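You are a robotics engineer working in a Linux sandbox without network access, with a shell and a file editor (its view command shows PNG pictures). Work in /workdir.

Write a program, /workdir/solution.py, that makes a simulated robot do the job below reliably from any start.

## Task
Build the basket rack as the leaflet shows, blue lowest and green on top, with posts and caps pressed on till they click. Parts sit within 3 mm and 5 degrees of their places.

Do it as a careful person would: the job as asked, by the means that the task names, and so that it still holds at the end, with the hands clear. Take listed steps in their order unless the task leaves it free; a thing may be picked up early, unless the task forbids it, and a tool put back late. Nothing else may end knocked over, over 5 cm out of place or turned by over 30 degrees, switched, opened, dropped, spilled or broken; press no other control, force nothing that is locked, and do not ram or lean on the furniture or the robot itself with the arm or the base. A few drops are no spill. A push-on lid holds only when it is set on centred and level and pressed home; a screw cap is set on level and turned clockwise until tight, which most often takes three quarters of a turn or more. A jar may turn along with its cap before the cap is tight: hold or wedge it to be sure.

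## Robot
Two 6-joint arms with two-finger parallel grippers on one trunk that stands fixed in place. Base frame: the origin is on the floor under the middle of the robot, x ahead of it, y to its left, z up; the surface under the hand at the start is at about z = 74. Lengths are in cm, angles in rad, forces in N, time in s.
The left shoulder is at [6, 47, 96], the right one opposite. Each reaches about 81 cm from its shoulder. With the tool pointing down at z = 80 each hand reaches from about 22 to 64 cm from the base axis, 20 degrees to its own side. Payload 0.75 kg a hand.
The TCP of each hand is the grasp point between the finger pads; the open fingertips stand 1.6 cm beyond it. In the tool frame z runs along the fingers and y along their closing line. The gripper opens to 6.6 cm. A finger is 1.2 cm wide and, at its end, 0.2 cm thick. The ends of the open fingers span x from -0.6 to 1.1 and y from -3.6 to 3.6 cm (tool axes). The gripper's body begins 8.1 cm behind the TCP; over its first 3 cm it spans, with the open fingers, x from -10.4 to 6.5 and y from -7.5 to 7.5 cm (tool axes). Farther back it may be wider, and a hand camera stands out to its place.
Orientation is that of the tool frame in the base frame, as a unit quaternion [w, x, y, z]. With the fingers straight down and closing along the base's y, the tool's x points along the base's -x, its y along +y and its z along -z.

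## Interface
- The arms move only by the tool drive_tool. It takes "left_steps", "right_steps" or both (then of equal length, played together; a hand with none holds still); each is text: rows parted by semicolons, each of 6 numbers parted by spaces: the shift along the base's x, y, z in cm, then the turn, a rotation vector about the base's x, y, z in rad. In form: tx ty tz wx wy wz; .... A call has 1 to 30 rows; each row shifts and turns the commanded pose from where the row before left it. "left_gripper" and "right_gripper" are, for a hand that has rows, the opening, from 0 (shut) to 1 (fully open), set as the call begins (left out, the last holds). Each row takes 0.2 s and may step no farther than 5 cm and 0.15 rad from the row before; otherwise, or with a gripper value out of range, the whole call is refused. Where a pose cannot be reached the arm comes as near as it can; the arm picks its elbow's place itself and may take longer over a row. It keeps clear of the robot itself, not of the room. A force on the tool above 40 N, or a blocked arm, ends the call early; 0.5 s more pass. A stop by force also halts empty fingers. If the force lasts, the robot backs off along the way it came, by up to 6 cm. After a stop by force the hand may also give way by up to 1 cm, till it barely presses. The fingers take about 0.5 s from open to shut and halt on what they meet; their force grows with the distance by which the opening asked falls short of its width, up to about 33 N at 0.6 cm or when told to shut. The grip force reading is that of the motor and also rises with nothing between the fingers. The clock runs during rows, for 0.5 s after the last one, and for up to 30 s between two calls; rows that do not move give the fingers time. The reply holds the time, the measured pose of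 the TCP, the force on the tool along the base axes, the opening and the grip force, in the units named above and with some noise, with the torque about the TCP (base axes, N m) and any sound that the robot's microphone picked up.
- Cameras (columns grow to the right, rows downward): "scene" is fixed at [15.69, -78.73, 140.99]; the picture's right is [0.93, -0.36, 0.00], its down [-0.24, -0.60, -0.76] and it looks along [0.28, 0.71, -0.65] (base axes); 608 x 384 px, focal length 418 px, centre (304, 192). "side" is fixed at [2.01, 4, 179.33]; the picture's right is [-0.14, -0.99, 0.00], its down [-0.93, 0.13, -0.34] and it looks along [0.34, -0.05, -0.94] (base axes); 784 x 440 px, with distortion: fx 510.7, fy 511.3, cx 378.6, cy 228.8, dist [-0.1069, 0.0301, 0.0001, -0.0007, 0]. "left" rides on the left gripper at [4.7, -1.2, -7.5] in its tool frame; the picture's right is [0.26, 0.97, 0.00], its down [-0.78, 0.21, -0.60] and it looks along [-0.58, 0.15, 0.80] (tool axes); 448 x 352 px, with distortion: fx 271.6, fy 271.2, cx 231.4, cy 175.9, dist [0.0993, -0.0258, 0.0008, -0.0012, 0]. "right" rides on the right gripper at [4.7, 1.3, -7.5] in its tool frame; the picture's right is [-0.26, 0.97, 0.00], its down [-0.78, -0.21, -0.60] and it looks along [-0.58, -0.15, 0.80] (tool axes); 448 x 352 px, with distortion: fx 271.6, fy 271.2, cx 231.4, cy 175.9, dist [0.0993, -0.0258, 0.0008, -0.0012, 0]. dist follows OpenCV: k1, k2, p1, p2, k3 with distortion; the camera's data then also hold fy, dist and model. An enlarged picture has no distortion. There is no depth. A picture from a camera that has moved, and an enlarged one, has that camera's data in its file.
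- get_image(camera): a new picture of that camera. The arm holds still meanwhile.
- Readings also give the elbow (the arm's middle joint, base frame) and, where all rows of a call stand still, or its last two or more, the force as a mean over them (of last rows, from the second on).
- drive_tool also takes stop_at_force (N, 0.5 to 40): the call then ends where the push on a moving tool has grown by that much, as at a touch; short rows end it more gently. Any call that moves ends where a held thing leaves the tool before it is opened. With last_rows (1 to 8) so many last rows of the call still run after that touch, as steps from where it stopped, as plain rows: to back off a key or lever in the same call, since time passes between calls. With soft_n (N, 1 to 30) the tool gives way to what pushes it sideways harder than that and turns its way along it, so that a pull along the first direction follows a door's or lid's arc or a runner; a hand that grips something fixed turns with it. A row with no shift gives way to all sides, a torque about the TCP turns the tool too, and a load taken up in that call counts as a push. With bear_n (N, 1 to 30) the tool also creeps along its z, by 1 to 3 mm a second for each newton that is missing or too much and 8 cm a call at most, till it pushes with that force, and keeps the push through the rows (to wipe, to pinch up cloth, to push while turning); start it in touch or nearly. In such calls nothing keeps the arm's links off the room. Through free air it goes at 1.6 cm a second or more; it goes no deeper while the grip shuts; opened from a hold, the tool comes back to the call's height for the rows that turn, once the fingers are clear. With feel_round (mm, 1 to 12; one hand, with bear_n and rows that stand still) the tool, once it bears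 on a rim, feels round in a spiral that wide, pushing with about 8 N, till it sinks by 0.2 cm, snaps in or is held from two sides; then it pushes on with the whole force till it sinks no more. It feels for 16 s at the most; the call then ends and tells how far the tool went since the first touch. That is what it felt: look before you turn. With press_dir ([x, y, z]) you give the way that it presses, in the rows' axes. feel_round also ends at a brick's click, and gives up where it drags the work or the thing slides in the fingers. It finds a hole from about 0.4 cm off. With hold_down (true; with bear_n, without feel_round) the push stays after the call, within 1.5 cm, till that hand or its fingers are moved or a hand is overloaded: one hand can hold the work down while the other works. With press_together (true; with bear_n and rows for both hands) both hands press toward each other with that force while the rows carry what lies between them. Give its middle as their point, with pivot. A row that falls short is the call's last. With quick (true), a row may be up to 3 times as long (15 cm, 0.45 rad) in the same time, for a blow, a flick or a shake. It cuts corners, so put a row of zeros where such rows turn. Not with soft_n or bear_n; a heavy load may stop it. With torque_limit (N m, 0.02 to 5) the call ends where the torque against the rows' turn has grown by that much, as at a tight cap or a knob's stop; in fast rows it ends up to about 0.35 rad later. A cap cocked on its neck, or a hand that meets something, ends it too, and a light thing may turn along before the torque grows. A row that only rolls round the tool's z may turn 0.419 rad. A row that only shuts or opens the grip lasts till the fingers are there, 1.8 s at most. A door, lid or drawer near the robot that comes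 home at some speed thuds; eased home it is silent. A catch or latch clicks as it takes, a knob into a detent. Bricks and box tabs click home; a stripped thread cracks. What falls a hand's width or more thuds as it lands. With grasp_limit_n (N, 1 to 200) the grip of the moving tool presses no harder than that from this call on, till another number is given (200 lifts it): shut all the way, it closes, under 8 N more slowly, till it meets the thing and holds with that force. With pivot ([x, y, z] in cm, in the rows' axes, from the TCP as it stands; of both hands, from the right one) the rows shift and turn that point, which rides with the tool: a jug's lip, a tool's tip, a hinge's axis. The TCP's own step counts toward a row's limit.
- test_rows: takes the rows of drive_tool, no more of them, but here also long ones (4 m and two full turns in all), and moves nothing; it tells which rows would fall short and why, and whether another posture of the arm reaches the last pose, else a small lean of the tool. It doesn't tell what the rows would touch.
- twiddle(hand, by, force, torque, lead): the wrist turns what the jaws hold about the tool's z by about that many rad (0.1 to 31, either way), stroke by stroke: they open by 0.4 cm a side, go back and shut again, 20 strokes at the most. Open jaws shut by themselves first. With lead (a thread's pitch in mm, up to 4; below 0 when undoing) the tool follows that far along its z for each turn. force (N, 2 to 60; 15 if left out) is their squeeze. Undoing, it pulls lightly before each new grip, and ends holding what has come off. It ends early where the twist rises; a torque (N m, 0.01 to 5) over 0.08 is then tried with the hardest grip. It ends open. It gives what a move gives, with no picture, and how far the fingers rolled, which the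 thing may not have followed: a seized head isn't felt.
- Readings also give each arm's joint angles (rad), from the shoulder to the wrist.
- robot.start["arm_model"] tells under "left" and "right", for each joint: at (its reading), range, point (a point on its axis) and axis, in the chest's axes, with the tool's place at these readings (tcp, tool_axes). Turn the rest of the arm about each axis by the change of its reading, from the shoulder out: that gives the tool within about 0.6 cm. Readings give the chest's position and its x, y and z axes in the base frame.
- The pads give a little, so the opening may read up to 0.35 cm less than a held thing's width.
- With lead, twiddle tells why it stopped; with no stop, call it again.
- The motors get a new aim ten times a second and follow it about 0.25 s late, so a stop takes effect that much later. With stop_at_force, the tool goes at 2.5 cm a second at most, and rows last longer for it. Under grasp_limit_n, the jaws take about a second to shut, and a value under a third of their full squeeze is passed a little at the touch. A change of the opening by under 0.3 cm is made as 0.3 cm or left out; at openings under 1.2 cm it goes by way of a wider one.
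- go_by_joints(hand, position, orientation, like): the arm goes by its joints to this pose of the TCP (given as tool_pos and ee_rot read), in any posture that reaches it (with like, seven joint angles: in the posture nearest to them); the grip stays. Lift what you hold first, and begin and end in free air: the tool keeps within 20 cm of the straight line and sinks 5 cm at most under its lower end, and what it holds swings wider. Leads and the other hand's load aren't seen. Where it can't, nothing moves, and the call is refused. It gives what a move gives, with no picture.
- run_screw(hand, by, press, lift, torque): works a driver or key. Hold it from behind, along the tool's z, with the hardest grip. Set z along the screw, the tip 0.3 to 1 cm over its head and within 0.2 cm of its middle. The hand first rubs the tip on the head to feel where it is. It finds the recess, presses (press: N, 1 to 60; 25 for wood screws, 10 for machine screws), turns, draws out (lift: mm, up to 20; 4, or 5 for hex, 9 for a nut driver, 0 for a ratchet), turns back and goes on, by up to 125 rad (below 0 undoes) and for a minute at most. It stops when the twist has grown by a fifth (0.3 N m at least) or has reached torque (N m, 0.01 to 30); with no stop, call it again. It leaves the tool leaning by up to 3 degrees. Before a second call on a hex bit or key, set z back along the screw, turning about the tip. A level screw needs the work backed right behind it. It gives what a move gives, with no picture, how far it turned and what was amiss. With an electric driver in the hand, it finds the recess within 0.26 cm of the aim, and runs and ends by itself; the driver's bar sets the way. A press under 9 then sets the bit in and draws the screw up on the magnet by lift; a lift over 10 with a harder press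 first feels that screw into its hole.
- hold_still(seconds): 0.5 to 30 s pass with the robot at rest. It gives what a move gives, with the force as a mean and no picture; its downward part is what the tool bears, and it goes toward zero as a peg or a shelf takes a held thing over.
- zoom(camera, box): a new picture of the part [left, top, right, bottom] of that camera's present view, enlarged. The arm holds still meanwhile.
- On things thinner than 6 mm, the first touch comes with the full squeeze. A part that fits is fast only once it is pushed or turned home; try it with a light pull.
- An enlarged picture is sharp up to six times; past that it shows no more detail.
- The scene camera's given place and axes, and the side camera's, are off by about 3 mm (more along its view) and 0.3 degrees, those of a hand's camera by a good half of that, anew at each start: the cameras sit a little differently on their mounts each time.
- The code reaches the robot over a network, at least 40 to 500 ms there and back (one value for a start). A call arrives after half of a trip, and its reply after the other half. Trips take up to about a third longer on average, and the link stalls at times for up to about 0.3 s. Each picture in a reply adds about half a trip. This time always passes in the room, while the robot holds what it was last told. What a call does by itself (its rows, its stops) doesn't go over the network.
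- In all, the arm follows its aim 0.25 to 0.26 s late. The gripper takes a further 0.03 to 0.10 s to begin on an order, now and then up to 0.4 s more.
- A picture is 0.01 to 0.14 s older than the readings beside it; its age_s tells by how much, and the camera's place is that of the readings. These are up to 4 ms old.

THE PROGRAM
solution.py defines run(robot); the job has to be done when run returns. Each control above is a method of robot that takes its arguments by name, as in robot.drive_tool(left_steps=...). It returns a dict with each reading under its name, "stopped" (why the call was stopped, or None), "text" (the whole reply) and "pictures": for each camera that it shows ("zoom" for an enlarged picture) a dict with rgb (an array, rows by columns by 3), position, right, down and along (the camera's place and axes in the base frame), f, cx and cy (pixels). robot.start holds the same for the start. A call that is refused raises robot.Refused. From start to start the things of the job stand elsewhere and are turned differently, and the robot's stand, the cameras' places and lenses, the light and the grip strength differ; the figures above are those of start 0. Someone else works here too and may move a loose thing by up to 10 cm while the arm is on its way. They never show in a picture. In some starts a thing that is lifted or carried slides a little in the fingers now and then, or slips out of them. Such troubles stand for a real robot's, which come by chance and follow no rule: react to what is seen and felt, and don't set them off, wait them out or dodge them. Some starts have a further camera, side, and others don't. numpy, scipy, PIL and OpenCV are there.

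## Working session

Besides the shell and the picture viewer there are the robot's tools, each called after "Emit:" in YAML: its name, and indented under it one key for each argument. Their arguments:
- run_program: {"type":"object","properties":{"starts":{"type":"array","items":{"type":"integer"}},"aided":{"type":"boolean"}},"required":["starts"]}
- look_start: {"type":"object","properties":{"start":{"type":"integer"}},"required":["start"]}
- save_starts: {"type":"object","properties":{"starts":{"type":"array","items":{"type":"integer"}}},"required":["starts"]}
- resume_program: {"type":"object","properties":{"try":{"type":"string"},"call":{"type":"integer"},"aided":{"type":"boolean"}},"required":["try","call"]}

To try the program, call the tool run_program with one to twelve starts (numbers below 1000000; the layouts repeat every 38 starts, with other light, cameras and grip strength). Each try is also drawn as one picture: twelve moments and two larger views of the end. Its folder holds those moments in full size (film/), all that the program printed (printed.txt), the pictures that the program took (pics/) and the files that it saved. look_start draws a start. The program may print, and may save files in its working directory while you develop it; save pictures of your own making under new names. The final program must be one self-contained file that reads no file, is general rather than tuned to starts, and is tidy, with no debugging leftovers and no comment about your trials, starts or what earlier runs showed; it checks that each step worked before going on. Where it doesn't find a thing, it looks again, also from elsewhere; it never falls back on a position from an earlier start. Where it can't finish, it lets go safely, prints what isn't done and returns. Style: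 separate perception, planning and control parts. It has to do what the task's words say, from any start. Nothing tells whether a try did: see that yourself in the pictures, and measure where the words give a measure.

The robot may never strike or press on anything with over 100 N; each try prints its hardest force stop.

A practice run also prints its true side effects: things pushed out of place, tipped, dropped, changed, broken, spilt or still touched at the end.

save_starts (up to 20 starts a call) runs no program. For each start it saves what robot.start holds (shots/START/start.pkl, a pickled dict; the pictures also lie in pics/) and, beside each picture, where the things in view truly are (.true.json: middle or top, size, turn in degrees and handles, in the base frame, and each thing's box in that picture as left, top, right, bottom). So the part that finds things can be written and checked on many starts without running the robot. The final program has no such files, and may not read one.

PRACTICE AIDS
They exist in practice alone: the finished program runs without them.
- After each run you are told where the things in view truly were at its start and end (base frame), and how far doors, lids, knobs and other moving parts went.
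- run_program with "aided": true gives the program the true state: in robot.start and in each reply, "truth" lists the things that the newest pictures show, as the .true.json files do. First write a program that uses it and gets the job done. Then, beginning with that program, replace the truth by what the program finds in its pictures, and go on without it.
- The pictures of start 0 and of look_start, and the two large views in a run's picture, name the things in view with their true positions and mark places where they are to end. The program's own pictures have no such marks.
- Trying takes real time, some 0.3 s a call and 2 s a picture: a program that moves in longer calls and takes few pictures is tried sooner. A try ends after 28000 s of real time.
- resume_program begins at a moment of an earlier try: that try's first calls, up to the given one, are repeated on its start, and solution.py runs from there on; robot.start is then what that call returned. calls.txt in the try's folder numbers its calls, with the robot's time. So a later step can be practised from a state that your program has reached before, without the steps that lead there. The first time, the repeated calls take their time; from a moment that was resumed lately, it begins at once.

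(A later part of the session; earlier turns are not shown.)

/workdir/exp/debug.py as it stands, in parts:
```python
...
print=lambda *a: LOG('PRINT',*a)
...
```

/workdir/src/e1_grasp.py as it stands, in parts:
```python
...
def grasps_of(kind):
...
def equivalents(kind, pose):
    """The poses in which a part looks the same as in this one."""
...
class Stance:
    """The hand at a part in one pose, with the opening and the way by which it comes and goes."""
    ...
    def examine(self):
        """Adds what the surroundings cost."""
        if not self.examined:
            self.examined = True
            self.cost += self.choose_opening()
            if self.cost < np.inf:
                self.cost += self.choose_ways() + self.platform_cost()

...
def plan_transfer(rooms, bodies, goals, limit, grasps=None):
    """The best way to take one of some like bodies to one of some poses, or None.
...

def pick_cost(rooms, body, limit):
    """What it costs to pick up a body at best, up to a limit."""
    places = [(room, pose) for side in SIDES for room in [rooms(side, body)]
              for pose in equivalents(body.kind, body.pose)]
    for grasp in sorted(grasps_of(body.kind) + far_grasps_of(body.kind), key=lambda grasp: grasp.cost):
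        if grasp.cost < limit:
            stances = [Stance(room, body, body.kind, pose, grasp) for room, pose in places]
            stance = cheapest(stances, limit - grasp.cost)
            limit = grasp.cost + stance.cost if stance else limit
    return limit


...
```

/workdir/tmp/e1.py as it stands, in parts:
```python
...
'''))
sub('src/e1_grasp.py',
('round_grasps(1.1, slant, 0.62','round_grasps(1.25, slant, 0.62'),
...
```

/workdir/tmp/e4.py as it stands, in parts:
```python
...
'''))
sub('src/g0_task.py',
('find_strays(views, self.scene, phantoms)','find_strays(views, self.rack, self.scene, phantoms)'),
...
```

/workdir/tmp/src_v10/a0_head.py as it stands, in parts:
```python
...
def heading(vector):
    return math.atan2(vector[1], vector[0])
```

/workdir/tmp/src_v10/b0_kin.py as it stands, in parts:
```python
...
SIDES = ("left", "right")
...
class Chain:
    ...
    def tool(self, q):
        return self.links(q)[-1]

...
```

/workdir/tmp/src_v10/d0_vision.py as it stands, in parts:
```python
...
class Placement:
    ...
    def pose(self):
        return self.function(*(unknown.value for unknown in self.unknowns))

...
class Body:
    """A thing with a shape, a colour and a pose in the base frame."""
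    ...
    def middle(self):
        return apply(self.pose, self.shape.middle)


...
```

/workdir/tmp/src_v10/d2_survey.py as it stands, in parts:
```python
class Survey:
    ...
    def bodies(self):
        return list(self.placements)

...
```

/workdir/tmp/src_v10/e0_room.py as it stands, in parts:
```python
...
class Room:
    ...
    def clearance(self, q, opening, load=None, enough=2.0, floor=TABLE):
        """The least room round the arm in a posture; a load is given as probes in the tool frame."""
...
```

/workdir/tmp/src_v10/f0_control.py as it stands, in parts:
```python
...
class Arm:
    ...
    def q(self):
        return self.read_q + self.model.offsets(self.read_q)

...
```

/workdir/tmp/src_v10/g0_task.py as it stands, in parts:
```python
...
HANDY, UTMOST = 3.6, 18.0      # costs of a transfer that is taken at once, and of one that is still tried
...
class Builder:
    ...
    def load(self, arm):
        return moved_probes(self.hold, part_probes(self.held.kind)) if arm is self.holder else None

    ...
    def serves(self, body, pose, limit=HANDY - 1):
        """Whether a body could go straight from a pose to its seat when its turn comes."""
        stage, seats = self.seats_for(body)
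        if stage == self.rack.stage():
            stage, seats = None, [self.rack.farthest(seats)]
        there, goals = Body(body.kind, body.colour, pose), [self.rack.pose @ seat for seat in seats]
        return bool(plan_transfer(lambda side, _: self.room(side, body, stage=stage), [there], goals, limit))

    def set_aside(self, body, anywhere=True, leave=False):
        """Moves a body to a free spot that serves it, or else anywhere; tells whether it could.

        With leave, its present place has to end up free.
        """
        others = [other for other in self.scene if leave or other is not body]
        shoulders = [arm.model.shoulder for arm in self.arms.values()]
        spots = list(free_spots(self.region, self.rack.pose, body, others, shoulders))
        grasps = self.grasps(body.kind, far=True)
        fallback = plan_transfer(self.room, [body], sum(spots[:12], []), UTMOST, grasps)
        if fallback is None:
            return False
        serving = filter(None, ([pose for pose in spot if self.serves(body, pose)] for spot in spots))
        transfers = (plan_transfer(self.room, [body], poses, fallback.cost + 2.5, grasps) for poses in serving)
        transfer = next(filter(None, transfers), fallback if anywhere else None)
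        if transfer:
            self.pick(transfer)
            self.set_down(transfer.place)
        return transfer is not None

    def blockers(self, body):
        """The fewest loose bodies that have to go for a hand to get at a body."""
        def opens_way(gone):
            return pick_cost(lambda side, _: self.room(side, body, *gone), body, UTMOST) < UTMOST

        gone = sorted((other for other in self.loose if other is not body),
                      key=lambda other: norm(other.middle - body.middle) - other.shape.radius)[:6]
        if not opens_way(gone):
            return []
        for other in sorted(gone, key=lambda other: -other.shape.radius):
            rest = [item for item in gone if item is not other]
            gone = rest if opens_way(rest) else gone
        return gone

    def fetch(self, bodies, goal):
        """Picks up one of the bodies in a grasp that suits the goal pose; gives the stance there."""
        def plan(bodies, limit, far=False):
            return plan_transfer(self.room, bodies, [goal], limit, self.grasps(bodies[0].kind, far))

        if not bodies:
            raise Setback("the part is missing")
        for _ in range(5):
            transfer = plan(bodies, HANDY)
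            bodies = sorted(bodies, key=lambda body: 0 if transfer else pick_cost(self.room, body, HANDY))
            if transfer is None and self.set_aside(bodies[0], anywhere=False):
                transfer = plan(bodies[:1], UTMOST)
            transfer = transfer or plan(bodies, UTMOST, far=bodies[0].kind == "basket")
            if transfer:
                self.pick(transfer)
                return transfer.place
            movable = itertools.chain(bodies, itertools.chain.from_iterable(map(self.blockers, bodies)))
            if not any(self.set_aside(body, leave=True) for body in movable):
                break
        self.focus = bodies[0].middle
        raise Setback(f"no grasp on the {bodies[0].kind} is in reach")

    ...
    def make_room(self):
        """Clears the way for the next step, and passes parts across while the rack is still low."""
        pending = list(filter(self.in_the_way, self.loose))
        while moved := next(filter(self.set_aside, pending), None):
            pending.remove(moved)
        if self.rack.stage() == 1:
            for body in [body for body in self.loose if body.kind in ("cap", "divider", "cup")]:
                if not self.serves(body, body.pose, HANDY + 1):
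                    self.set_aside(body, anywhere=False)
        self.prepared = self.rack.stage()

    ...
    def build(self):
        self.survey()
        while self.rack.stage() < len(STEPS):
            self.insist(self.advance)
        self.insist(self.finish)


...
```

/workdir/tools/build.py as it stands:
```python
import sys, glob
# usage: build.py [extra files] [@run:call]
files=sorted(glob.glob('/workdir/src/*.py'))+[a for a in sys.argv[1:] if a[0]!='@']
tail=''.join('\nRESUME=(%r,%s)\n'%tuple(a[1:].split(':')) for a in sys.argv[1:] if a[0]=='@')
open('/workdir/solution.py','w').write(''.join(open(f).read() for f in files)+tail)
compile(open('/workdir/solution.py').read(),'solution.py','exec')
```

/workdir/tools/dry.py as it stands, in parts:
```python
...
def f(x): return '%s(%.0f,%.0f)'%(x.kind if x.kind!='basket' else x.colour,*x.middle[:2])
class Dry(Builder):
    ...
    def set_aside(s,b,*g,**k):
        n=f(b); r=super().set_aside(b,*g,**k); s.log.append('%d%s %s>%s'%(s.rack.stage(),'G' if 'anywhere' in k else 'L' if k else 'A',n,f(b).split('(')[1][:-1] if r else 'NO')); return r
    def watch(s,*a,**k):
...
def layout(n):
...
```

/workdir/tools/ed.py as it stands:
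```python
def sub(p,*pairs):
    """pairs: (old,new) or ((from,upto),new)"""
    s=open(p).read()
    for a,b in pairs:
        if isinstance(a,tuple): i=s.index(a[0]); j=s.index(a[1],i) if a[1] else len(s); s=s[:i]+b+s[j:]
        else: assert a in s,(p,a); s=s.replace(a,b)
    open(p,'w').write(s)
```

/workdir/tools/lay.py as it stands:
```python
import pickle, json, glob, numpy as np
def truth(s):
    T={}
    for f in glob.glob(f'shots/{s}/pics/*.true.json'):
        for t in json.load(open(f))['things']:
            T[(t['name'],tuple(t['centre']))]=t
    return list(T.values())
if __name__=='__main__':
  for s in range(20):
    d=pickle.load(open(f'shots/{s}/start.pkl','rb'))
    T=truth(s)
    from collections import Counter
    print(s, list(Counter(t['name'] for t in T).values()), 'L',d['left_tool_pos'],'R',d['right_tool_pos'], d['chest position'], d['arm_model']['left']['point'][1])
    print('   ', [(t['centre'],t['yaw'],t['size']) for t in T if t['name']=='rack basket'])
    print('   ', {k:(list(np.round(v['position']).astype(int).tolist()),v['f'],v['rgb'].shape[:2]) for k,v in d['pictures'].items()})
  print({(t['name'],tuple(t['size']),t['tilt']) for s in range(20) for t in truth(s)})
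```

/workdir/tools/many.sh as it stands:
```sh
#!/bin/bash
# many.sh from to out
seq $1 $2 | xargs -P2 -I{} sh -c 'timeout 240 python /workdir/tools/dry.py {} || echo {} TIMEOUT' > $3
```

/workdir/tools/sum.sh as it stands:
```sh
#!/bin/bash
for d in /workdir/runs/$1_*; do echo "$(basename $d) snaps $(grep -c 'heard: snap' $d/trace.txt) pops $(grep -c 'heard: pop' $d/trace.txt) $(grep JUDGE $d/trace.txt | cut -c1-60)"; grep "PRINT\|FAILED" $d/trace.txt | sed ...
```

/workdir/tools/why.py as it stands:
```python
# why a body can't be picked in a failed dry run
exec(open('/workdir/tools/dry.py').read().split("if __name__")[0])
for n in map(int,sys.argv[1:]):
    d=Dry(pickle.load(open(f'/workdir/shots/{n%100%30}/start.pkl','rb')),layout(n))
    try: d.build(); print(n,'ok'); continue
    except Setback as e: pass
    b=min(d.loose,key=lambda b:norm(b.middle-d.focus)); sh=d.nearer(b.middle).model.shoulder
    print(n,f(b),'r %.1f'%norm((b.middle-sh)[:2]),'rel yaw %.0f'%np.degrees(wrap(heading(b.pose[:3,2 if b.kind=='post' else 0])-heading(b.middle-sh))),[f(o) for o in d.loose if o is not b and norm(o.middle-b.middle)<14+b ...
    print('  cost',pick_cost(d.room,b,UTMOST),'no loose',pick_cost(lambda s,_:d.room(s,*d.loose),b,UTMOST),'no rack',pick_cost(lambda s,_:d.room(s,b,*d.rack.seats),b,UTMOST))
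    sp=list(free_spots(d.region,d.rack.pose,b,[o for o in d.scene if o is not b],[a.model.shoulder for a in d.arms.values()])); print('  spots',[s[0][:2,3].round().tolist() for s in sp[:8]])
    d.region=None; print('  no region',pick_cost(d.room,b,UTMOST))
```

```bash
cd /workdir; tools/sum.sh 025; for s in 25 63 101; do grep -A14 "pick T.*sk-\?0\.[3-9].*<green" runs/025_start$s/trace.txt | grep "pick\|grip\|lower\|check_on" | cut -c1-170; done
```

```text
025_start101 snaps 12 pops 0 [1026 1074s c78] JUDGE 16 PASS ['post 2.3mm 0deg tilt0', 'po
[200] a cup seems to have been moved
025_start129 snaps 12 pops 0 [931 1430s c63] JUDGE 18 PASS ['post 2.9mm 0deg tilt0', 'pos
025_start20 snaps 12 pops 0 [962 1295s c76] JUDGE 16 PASS ['cup 1.5mm 0deg tilt2', 'divi
[200] the rack isn't where it was
025_start22 snaps 12 pops 0 [1012 1161s c72] JUDGE 18 PASS ['cup 1.5mm 0deg tilt2', 'pos
[274] the post isn't where it was
025_start24 snaps 12 pops 0 [945 1066s c65] JUDGE 16 PASS ['post 1.7mm 0deg tilt0', 'cup
[77] a basket seems to have been moved
025_start25 snaps 12 pops 0 [1033 1202s c75] JUDGE 16 PASS ['post 1.8mm 0deg tilt0', 'po
[92] the post isn't where it was
025_start26 snaps 12 pops 0 [1032 1406s c82] JUDGE 18 PASS ['post 2.3mm 0deg tilt0', 'po
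[939] the cup isn't where it was
025_start29 snaps 12 pops 0 [1027 1365s c93] JUDGE 16 PASS ['post 2.4mm 0deg tilt0', 'po
[420] the basket isn't where it was
025_start44 snaps 12 pops 0 [909 1240s c84] JUDGE 16 PASS ['cup 1.5mm 0deg tilt2', 'bask
025_start63 snaps 12 pops 0 [985 1320s c71] JUDGE 16 PASS ['cup 1.5mm 0deg tilt2', 'post
[121] the cap isn't where it was
025_start67 snaps 12 pops 0 [995 1320s c86] JUDGE 16 PASS ['divider 1.5mm 0deg tilt0', '
[118] the post isn't where it was
[562 684s c45] pick T[8.4 right w0.3 sk-0.5 <green(73.0,-15.2,76.8) 1.1 p[ 66. -17.  78.] z[ 0.4  0.2 -0.9] q[0.5 1.1 0.7 0.1 0.8 1.4] o4.35> -> <3 0.1 p[ 53. -32.  78.] 
[568 698s c45]    check_on green(72.9,-15.3,76.8)
[577 707s c45]    grip 0.25
[585 714s c45]    lower 0.06
[586 716s c45]    grip 2.16
[590 718s c46]    check_on green(58.5,-28.0,76.8)
[590 718s c46] pick T[0.6 right w0.3 sk0.0 <green(58.5,-28.0,76.8) 0.3 p[ 58. -20.  77.] z[ 0.4 -0.3 -0.9] q[ 0.6  0.9  1.2 -0.6  0.9  1.5] o2.1> -> <0 0.1 p[ 34.  -1. 10
[594 721s c46]    check_on green(58.5,-28.0,76.8)
[601 727s c46]    grip 0.25
[563 778s c45] pick T[8.4 right w0.3 sk0.5 <green(73.1,-15.1,76.8) 1.1 p[ 66. -16.  78.] z[ 0.4  0.2 -0.9] q[ 0.5  1.1  0.7  0.   0.8 -1.7] o4.35> -> <1 0.1 p[ 54. -24.  
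[568 788s c45]    check_on green(73.0,-15.2,76.8)
[577 798s c45]    grip 0.24
[587 810s c45]    lower 0.16
[588 813s c45]    grip 2.14
[592 815s c46]    check_on green(58.5,-29.5,76.8)
[592 815s c46] pick T[0.4 right w0.3 sk0.0 <green(58.5,-29.5,76.8) 0.1 p[ 51. -30.  77.] z[ 0.1  0.2 -1. ] q[ 0.3  0.6  1.7  0.3  0.6 -1. ] o2.1> -> <0 0.2 p[ 34.  -1. 10
[596 818s c46]    check_on green(58.5,-29.5,76.8)
[582 630s c46] pick T[8.4 right w0.3 sk-0.5 <green(72.9,-15.2,76.8) 1.1 p[ 66. -17.  78.] z[ 0.4  0.2 -0.9] q[0.5 1.1 0.7 0.1 0.8 1.4] o4.35> -> <0 0.0 p[ 56. -33.  78.] 
[587 643s c47]    check_on green(72.8,-15.2,76.8)
[595 648s c47]    grip 0.26
[603 656s c47]    lower -0.11
[604 657s c47]    grip 2.05
[608 658s c47]    check_on green(58.6,-26.5,76.8)
[608 658s c47] pick T[0.5 right w0.3 sk0.0 <green(58.6,-26.5,76.8) 0.1 p[ 55. -20.  77.] z[ 0.3 -0.  -1. ] q[ 0.6  0.8  1.3 -0.2  0.8  0.7] o2.1> -> <0 0.4 p[ 34.  -1. 10
[612 660s c47]    check_on green(58.6,-26.5,76.8)
[620 666s c47]    grip 0.26
```

```bash
cd /workdir && for s in 20 22 26 29; do echo "== $s"; n=$(grep -n "SETBACK" runs/025_start$s/trace.txt | head -1 | cut -d: -f1); sed -n "$((n-9)),$((n+26))p" runs/025_start$s/trace.txt | grep -v "nudge\|watch\|views_of\|PRINT\|lower\|free_hands\|take_stock" | head -14 | cut -c1-170; done
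```

```text
== 20
[182 276s c32]    grip 1.94
[183 278s c32] seat_held <0 0.3 p[42. -9. 84.] z[ 0.8 -0.4 -0.5] q[ 1.2  0.9  1.3 -1.1  1.4  2.2] o3.9000000000000004> [-9.4 -6.4  4.5]
[190 288s c32]    fit_held [0.91 0.01] scene:0.98/56 right:0.89/105 left:0.61/33 side:1.00/87 slid [-0.3 -0.6  0.4 -1.3 -2.9  2.4] rack [0. 0. 0. 0.]
[195 294s c33]    fit_held [0.89 0.01] scene:0.98/58 right:0.88/105 left:0.68/69 side:1.00/88 slid [-0.2 -0.6  0.3 -1.1 -1.5  2. ] rack [0. 0. 0. 0.]
[200 297s c33]    fit_held [0.89 0.01] scene:1.00/57 right:0.89/105 left:0.67/69 side:1.00/88 slid [-0.2 -0.6  0.3 -1.  -2.   1.9] rack [0. 0. 0. 0.]
[200 297s c33] SETBACK in seat_held the rack isn't where it was
[205 306s c33] set_down <post(42.1,-9.5,85.0) 0.0 p[ 38. -34.  76.] z[-0.3 -0.3 -0.9] q[ 0.5  0.7  1.7 -0.1  1.2 -0.2] o3.9000000000000004>
[212 320s c33]    grip 3.93
[216 322s c33]    check_on post(37.4,-35.0,75.0)
[225 334s c34]    strays []
[225 334s c34] set_base
[225 334s c34] make_room
[225 334s c35] pick T[0.1 right w0.3 sk0.0 <blue(43.5,-3.1,76.9) 0.1 p[37. -7. 77.] z[ 0.  0. -1.] q[ 0.9  0.8  1.4  0.   1.  -0.7] o2.1> -> <0 0.0 p[29. -4. 77.] z[ 0. -
[229 338s c35]    check_on blue(43.5,-3.0,76.9)
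== 22
[267 330s c28]   REPLY None ['heard: snap']
[268 332s c28]    press clicks 1
[269 334s c28]    grip 3.94
[270 335s c28] mount
[270 335s c28] pick T[1.7 right w2.1 sk0.0 <post(32.9,-52.7,75.0) 1.2 p[ 33. -53.  76.] z[-0.2  0.4 -0.9] q[-0.5  0.5  2.1  0.4  0.9 -2.7] o3.9000000000000004> -> <0 0.3 
[274 343s c28]    refit post(32.9,-52.7,75.0) [0.00 195]
[274 343s c28] SETBACK in check_on the post isn't where it was
[287 358s c29]    refit post(32.9,-52.7,75.0) [0.00 151]
[287 358s c29]    refit post(31.1,-11.5,82.6) [0.00 7]
[287 358s c29]    refit post(31.0,7.3,82.6) [0.00 0]
[287 358s c30]    strays [post(41.1,-57.6,75.0)]
[291 363s c30] credit post(41.1,-57.6,75.0) 0.18
[291 363s c30] mount
[291 363s c30] make_room
== 26
[929 1282s c71]    grip 2.09
[930 1284s c71] inspect cup(40.5,12.4,99.2) [-11.4   0.   22.7]
[934 1284s c72]    fit_seated [0.93 0.92] scene:0.90/82 right:1.00/79 left:0.85/80 side:0.99/72 slid [  0.8   0.2   0.2 -34.    4.    1.2] rack [-0.9 -0.9  0.2  0.1]
[934 1284s c72] mount
[934 1284s c72] pick T[0.3 right w0.2 sk0.0 <cup(33.0,-22.9,76.5) 0.1 p[ 33. -20.  78.] z[-0.3 -0.  -1. ] q[0.7 0.5 1.8 0.2 1.  0.5] o2.05> -> <0 0.2 p[ 40. -13. 101.] z[
[939 1293s c72]    refit cup(33.0,-22.9,76.5) [0.52 329]
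[939 1293s c72] SETBACK in check_on the cup isn't where it was
[953 1316s c73]    strays []
[953 1316s c73] mount
[953 1316s c73] pick T[0.4 right w0.2 sk0.0 <cup(32.9,-23.8,76.5) 0.1 p[ 33. -21.  78.] z[ 0.  0. -1.] q[ 0.8  0.4  2.  -0.   0.7  0.8] o2.05> -> <0 0.3 p[ 40. -13. 101.]
[957 1320s c74]    check_on cup(32.9,-23.8,76.5)
[965 1328s c74]    grip 0.17
[966 1330s c74] seat_held <0 0.3 p[ 40. -13. 101.] z[ 0.  0. -1.] q[ 0.8  0.4  1.1 -0.   1.6 -2.3] o2.05> [11.4  0.  22.7]
[972 1340s c75]    fit_held [0.87 0.88] scene:0.96/106 right:0.83/128 left:0.82/137 slid [ 0.2 -1.5 -0.2 -4.9 -0.6  6. ] rack [ 0.1  0.5 -0.9  1.1]
== 29
[412 564s c39]   REPLY None ['heard: snap']
[413 566s c39]    press clicks 2
[414 567s c39]    grip 3.85
[415 569s c39] mount
[415 569s c39] make_room
[415 569s c40] pick T[0.1 left w0.3 sk0.0 <pink(48.6,28.2,76.8) 0.0 p[44. 22. 77.] z[ 0.  0. -1.] q[-0.6  0.6  1.7 -0.   0.9 -0.4] o2.1> -> <0 0.1 p[35.  5. 89.] z[ 0.  0
[420 578s c40]    refit pink(48.6,28.2,76.8) [0.25 346]
[420 578s c40] SETBACK in check_on the basket isn't where it was
[432 591s c41]    refit pink(48.6,28.2,76.8) [0.28 305]
[432 591s c41]    refit pink(40.4,-0.1,88.4) [0.00 271]
[432 591s c41]    strays [pink(54.2,27.4,76.8)]
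[436 596s c41] credit pink(54.2,27.4,76.8) 0.41
[436 596s c41] mount
[436 596s c41] make_room
```

```bash
cd /workdir && python tools/build.py && cp solution.py tmp/solution_v10.py && tools/many.sh 1120 1259 tmp/many_v10b.txt; tools/many.sh 0 29 tmp/dry_v10.txt; cat tmp/many_v10b.txt tmp/dry_v10.txt | grep -c " ok "; cat tmp/many_v10b.txt tmp/dry_v10.txt | grep -v " ok " | cut -c1-520
```

```text
Still running in the background as job /tmp/bash_jobs.1000/95cd935c93e0 (pid 13253).
```

```bash
J=/tmp/bash_jobs.1000/95cd935c93e0; for i in $(seq 110); do [ -f $J/rc ] && break; sleep 5; done; cat $J/rc $J/stdout; cd /workdir; wc -l tmp/many_v10b.txt tmp/dry_v10.txt
```

```text
0
167
1150 FAIL Setback('no grasp on the post is in reach') in insist/advance/mount/mount/fetch 13s cpu, 143s travel site(42,0); 0A divider(36,13)>45,30; 0A post(73,21)>NO; 0A post(46,-5)>44,-28; 0A post(73,21)>NO; 0A post(50,-14)>48,-42; 0A post(73,21)>NO; 0A cap(39,-5)>48,-48; 0A post(73,21)>NO; 0A cap(51,-0)>42,26; 0A post(73,21)>NO; 1A post(73,21)>NO; 2A post(73,21)>NO; 3A post(73,21)>NO; 3G post(73,21)>NO; 3L post(73,21)>NO
1195 TIMEOUT
1231 TIMEOUT
  140 tmp/many_v10b.txt
   30 tmp/dry_v10.txt
  170 total
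```

```bash
cd /workdir && cat > /tmp/to.py <<'EOF'
exec(open('/workdir/tools/dry.py').read().split("if __name__")[0])
import signal
n=int(sys.argv[1]); d=Dry(pickle.load(open(f'/workdir/shots/{n%100%30}/start.pkl','rb')),layout(n)); k=[0]
def h(s,fr):
    k[0]+=1; print(n,k[0]*60,'/'.join(x.name for x in traceback.extract_stack(fr)[3:13]),d.log[-2:],flush=True); signal.alarm(60)
signal.signal(signal.SIGALRM,h); signal.alarm(60)
try: d.build(); print(n,'ok')
except Setback as e: print(e)
print('; '.join(d.log))
EOF
timeout 500 python /tmp/to.py 1195 > tmp/to1.txt & timeout 500 python /tmp/to.py 1231 > tmp/to2.txt; wait; cat tmp/to1.txt tmp/to2.txt | cut -c1-900; python tools/why.py 1150
```

```text
1195 60 advance/mount/mount/fetch/set_aside/set_aside/<genexpr>/<genexpr>/serves/plan_transfer ['post(26,-33) r 3.7(1.4+0.0)', '3G post(26,-33)>42,-25']
1195 120 advance/mount/mount/fetch/<genexpr>/set_aside/set_aside/<genexpr>/plan_transfer/cheapest ['3G post(26,-33)>42,-25', '6G divider(36,-16)>NO']
1195 180 advance/mount/mount/fetch/set_aside/set_aside/<genexpr>/<genexpr>/serves/plan_transfer ['6G divider(36,-16)>NO', '6L divider(36,-16)>38,-31']
1195 240 advance/mount/mount/fetch/set_aside/set_aside/<genexpr>/<genexpr>/serves/plan_transfer ['6G divider(38,-31)>NO', '6L divider(38,-31)>48,-20']
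1195 300 advance/mount/mount/fetch/<genexpr>/set_aside/set_aside/<genexpr>/<genexpr>/serves ['6L divider(38,-31)>48,-20', '6G divider(48,-20)>NO']
1195 360 advance/mount/mount/fetch/set_aside/set_aside/<genexpr>/<genexpr>/serves/plan_transfer ['6G divider(48,-20)>NO', '6L divider(48,-20)>51,-26']
1195 420 advance/mount/mount/fetch/set_aside/set_aside/<genexpr>/<genexpr>/serves/plan_transfer ['6G divider(51,-26)>NO', '6L divider(51,-26)>50,-20']
1195 480 advance/mount/mount/fetch/<genexpr>/set_aside/set_aside/<genexpr>/<genexpr>/serves ['6L divider(51,-26)>50,-20', '6G divider(50,-20)>NO']
no grasp on the divider is in reach
site(38,0); 1A cap(30,9)>48,48; 1G divider(36,-16)>NO; 1G cup(24,28)>57,23; 1G post(30,-48)>42,-25; post(24,9) r 6.1(3.3+0.0); 2A post(24,9)>42,-25; 2A cap(21,-14)>33,-24; 3A cap(49,10)>42,24; post(22,39) l 5.0(2.7+0.2); 3G post(22,39)>45,32; post(26,-33) r 3.7(1.4+0.0); 3G post(26,-33)>42,-25; 6G divider(36,-16)>NO; 6L divider(36,-16)>38,-31; 6G divider(38,-31)>NO; 6L divider(38,-31)>48,-20; 6G divider(48,-20)>NO; 6L divider(48,-20)>51,-26; 6G divider(51,-26)>NO; 6L divider(51,-26)>50,-20; 6G divider(50,-20)>NO; 6L divider(50,-20)>51,-26
1231 60 advance/mount/mount/fetch/set_aside/set_aside/<genexpr>/<genexpr>/serves/plan_transfer ['3G post(45,-55)>46,-37', '5G cap(50,-18)>52,-30']
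1231 120 advance/mount/mount/fetch/<genexpr>/set_aside/set_aside/<genexpr>/<genexpr>/serves ['5G cap(50,-18)>52,-30', '7G cup(45,-22)>NO']
1231 180 advance/mount/mount/fetch/set_aside/set_aside/<genexpr>/<genexpr>/serves/plan_transfer ['7G cup(45,-22)>NO', '7L cup(45,-22)>38,-30']
1231 240 advance/mount/mount/fetch/<genexpr>/set_aside/set_aside/<genexpr>/<genexpr>/serves ['7L cup(45,-22)>38,-30', '7G cup(38,-30)>NO']
1231 300 advance/mount/mount/fetch/<genexpr>/set_aside/set_aside/<genexpr>/<genexpr>/serves ['7L cup(38,-30)>54,-49', '7G cup(54,-49)>48,-40']
1231 360 advance/mount/mount/fetch/set_aside/set_aside/<genexpr>/plan_transfer/cheapest/examine ['7G cup(54,-49)>48,-40', '7L cup(48,-40)>44,-28']
1231 420 advance/mount/mount/fetch/<genexpr>/set_aside/set_aside/<genexpr>/<genexpr>/serves ['7L cup(44,-28)>54,-49', '7G cup(54,-49)>48,-40']
no grasp on the cup is in reach
site(40,2); 0A divider(44,-12)>48,-43; 0A cup(49,-3)>44,-49; 0A post(42,12)>48,46; 0A cap(39,-9)>52,-49; 0A cap(47,4)>51,36; 1G cup(45,-22)>NO; post(45,-55) r 4.3(1.5+0.2); 3G post(45,-55)>46,-37; 5G cap(50,-18)>52,-30; 7G cup(45,-22)>NO; 7L cup(45,-22)>38,-30; 7G cup(38,-30)>NO; 7L cup(38,-30)>54,-49; 7G cup(54,-49)>48,-40; 7L cup(48,-40)>44,-28; 7G cup(44,-28)>NO; 7L cup(44,-28)>54,-49; 7G cup(54,-49)>48,-40; 7L cup(48,-40)>44,-28
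1150 post(73,21) r 71.6 rel yaw 75 []
  cost 18.0 no loose 18.0 no rack 18.0
  spots [[42.0, 36.0], [44.0, 44.0], [50.0, 36.0], [53.0, 25.0], [50.0, 48.0], [39.0, -28.0], [54.0, 42.0], [51.0, 22.0]]
  no region 18.0
```

```bash
cd /workdir && cat > /tmp/w2.py <<'EOF'
exec(open('/workdir/tools/dry.py').read().split("if __name__")[0])
n=int(sys.argv[1]); kind=sys.argv[2]
class Stop(Exception): pass
class D(Dry):
    def fetch(s,bodies,goal):
        if bodies[0].kind==kind and bodies[0].middle[1]<0: s.G=bodies[0],goal; raise Stop
        return super().fetch(bodies,goal)
d=D(pickle.load(open(f'/workdir/shots/{n%100%30}/start.pkl','rb')),layout(n))
try: d.build()
except Stop: pass
b,goal=d.G; print(n,'rack',d.rack.pose[:2,3],np.degrees(heading(d.rack.pose[:3,0])),'goal',goal[:3,3],d.parking,[f(x) for x in d.loose])
for side in SIDES:
    room=d.room(side,b); S=[Stance(room,0,kind,p,g) for p in equivalents(kind,goal) for g in grasps_of(kind)]
    S=[s for s in S if s.q is not None]
    for s in S: s.examine()
    print(side,len(S),'opening',sum(s.opening is not None for s in S),'way',sum(s.way is not None for s in S),'lift',sum(s.lift is not None for s in S))
    for s in sorted(S,key=lambda s:s.cost+s.grasp.cost)[:4]: print('   %.1f+%.1f'%(s.cost,s.grasp.cost),s.grasp.width,s.tool[:3,2].round(1),s.q.round(1),'%.2f'%room.clearance(s.q,s.grasp.width+.7))
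print('pick',pick_cost(d.room,b,UTMOST), plan_transfer(d.room,[b],[goal],UTMOST) and 1)
EOF
python /tmp/w2.py 1195 divider > tmp/to1.txt & python /tmp/w2.py 1231 cup > tmp/to2.txt; wait; cat tmp/to1.txt tmp/to2.txt
```

```text
1195 rack [38.062  1.32 ] -112.49254389078843 goal [38.062  1.32  97.4  ] {'left': array([-0. , -0.6,  1.6, -0. ,  1.8, -0. ]), 'right': array([ 0. , -0.9,  2.2,  0. ,  1.5,  0. ])} ['divider(36,-16)', 'cup(57,23)', 'cup(41,-48)']
left 76 opening 40 way 34 lift 34
   0.1+0.2 0.3 [ 0.5 -0.2 -0.9] [-1.1  0.4  1.2  0.4  1.1 -0.8] 1.11
   0.1+0.2 0.3 [ 0.5 -0.2 -0.9] [-1.1  0.4  1.2  0.4  1.1 -0.8] 1.11
   0.2+0.2 0.3 [ 0.5 -0.2 -0.9] [-1.1  0.4  1.3  0.4  1.1  2.3] 1.37
   0.2+0.2 0.3 [ 0.5 -0.2 -0.9] [-1.1  0.4  1.3  0.4  1.1  2.3] 1.37
right 14 opening 6 way 0 lift 0
   inf+0.7 0.3 [ 0.7 -0.3 -0.6] [ 1.3  0.9  0.6 -0.9  1.7 -1.6] -0.16
   inf+0.7 0.3 [ 0.7 -0.3 -0.6] [ 1.3  0.9  0.6 -0.9  1.7  1.5] 0.40
   inf+1.5 0.3 [ 0.7 -0.3 -0.6] [ 1.3  0.9  0.5 -0.9  1.7 -1.6] -0.35
   inf+1.5 0.3 [ 0.7 -0.3 -0.6] [ 1.3  0.9  0.5 -1.   1.7  1.6] -0.41
pick 0.7859036817401858 None
1231 rack [40.757  1.437] -91.08872016385095 goal [40.974 12.865 96.72 ] {'left': array([-0. , -0.6,  1.6, -0. ,  1.8, -0. ]), 'right': array([ 0. , -0.6,  1.6,  0. ,  1.8,  0. ])} ['cup(44,-49)', 'cup(45,-22)']
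left 32 opening 23 way 21 lift 21
   0.1+0.0 0.25 [-0.  0. -1.] [-0.7  0.4  1.2  0.   1.6 -0.7] 2.00
   0.1+0.1 0.25 [ 0.3 -0.  -1. ] [-0.8  0.3  1.4  0.2  1.3 -0.8] 1.95
   0.2+0.1 0.25 [ 0.3 -0.  -1. ] [-0.8  0.3  1.4  0.2  1.3  2.3] 1.44
   0.3+0.0 0.25 [-0.  0. -1.] [-0.7  0.4  1.2  0.   1.6  2.4] 2.00
right 3 opening 0 way 0 lift 0
   inf+0.5 5.55 [ 0.   0.9 -0.5] [0.9 0.7 1.  0.9 0.7 2. ] -0.62
   inf+0.5 5.55 [ 0.   0.9 -0.5] [ 0.9  0.8  0.9  0.9  0.7 -1.1] -0.64
   inf+0.5 5.55 [ 0.   0.7 -0.7] [0.9 0.9 0.5 0.5 1.1 2.4] -0.42
pick 0.0816196089423203 None
```

```bash
cd /workdir && cat > /tmp/e.py <<'EOF'
exec(open('/workdir/tools/ed.py').read())
sub('src/g0_task.py',
('''    def set_aside(self, body, anywhere=True, leave=False):
        """Moves a body to a free spot that serves it, or else anywhere; tells whether it could.

        With leave, its present place has to end up free.
        """
''','''    def shared(self, body, pose):
        """Whether each of the arms could now pick a body up from a pose."""
        there = Body(body.kind, body.colour, pose)
        return all(pick_cost(lambda side, _: self.room(side, body), there, HANDY, [side]) < HANDY for side in SIDES)

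    def set_aside(self, body, anywhere=True, leave=False, suits=None):
        """Moves a body to a free spot that serves it, or else anywhere; tells whether it could.

        With leave, its present place has to end up free; suits is another test for the spot.
        """
        suits = suits or self.serves
'''),
('if self.serves(body, pose)] for spot','if suits(body, pose)] for spot'),
('''    def blockers(self, body):''','''    def relay(self, body):
        """Moves a body on by way of a spot that both arms reach; tells whether it could."""
        return self.set_aside(body, anywhere=False, suits=self.shared) and self.set_aside(body)

    def blockers(self, body):'''),
('''            if not any(self.set_aside(body, leave=True) for body in movable):
''','''            if not (attempt == 0 and self.relay(bodies[0])
                    or any(self.set_aside(body, leave=True) for body in movable)):
'''),
('''        for _ in range(5):
            transfer = plan(bodies, HANDY)''','''        for attempt in range(5):
            transfer = plan(bodies, HANDY)'''),
('''                if not self.serves(body, body.pose, HANDY + 1):
                    self.set_aside(body, anywhere=False)
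''','''                if not (self.serves(body, body.pose, HANDY + 1) or self.set_aside(body, anywhere=False)
                        or self.serves(body, body.pose, 2 * HANDY)):
                    self.relay(body)
'''))
sub('src/e1_grasp.py',
('def pick_cost(rooms, body, limit):','def pick_cost(rooms, body, limit, sides=SIDES):'),
('places = [(room, pose) for side in SIDES','places = [(room, pose) for side in sides'))
sub('tools/dry.py',("'G' if 'anywhere' in k","'R' if 'suits' in k else 'G' if 'anywhere' in k"))
EOF
python /tmp/e.py; timeout 400 python tools/dry.py 1195 > tmp/to1.txt & timeout 400 python tools/dry.py 1231 > tmp/to2.txt; wait; cat tmp/to1.txt tmp/to2.txt; cat tmp/many_v10.txt tmp/many_v10b.txt tmp/dry_v10.txt | grep -E "[1-7]G (cap|cup|divider|post)[^;]*>NO" | awk '{print $1}' | tr '\n' ' '
```

```text
1026 1045 1063 1150 1155 1237 
```

```bash
cd /workdir && ls src tmp/src_v10 tools && wc -l src/*.py solution.py && diff -r src tmp/src_v10 | head -200
```

```text
src:
a0_head.py
b0_kin.py
b1_model.py
c0_shapes.py
c1_parts.py
d0_vision.py
d1_detect.py
d2_survey.py
d3_eyes.py
d4_track.py
e0_room.py
e1_grasp.py
f0_control.py
g0_task.py

tmp/src_v10:
a0_head.py
b0_kin.py
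b1_model.py
c0_shapes.py
c1_parts.py
d0_vision.py
d1_detect.py
d2_survey.py
d3_eyes.py
d4_track.py
e0_room.py
e1_grasp.py
f0_control.py
g0_task.py

tools:
build.py
dry.py
drymove.py
drypart.py
drysurvey.py
ed.py
lay.py
lib.py
many.sh
misses.py
mont.py
plotlay.py
presses.py
presses2.py
reach.py
refit.py
replay.py
resurvey.py
savesurvey.py
smoke.py
sum.py
sum.sh
tr.sh
why.py
   100 src/a0_head.py
    68 src/b0_kin.py
    61 src/b1_model.py
   164 src/c0_shapes.py
   119 src/c1_parts.py
   389 src/d0_vision.py
   161 src/d1_detect.py
    95 src/d2_survey.py
    65 src/d3_eyes.py
   156 src/d4_track.py
   198 src/e0_room.py
   324 src/e1_grasp.py
   174 src/f0_control.py
   622 src/g0_task.py
  2684 solution.py
  5380 total
diff -r src/e1_grasp.py tmp/src_v10/e1_grasp.py
235c235
< def pick_cost(rooms, body, limit, sides=SIDES):
---
> def pick_cost(rooms, body, limit):
237c237
<     places = [(room, pose) for side in sides for room in [rooms(side, body)]
---
>     places = [(room, pose) for side in SIDES for room in [rooms(side, body)]
diff -r src/g0_task.py tmp/src_v10/g0_task.py
444,449c444
<     def shared(self, body, pose):
<         """Whether each of the arms could now pick a body up from a pose."""
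<         there = Body(body.kind, body.colour, pose)
<         return all(pick_cost(lambda side, _: self.room(side, body), there, HANDY, [side]) < HANDY for side in SIDES)
< 
<     def set_aside(self, body, anywhere=True, leave=False, suits=None):
---
>     def set_aside(self, body, anywhere=True, leave=False):
452c447
<         With leave, its present place has to end up free; suits is another test for the spot.
---
>         With leave, its present place has to end up free.
454d448
<         suits = suits or self.serves
462c456
<         serving = filter(None, ([pose for pose in spot if suits(body, pose)] for spot in spots))
---
>         serving = filter(None, ([pose for pose in spot if self.serves(body, pose)] for spot in spots))
470,473d463
<     def relay(self, body):
<         """Moves a body on by way of a spot that both arms reach; tells whether it could."""
<         return self.set_aside(body, anywhere=False, suits=self.shared) and self.set_aside(body)
< 
495c485
<         for attempt in range(5):
---
>         for _ in range(5):
505,506c495
<             if not (attempt == 0 and self.relay(bodies[0])
<                     or any(self.set_aside(body, leave=True) for body in movable)):
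---
>             if not any(self.set_aside(body, leave=True) for body in movable):
537,539c526,527
<                 if not (self.serves(body, body.pose, HANDY + 1) or self.set_aside(body, anywhere=False)
<                         or self.serves(body, body.pose, 2 * HANDY)):
<                     self.relay(body)
---
>                 if not self.serves(body, body.pose, HANDY + 1):
>                     self.set_aside(body, anywhere=False)
```

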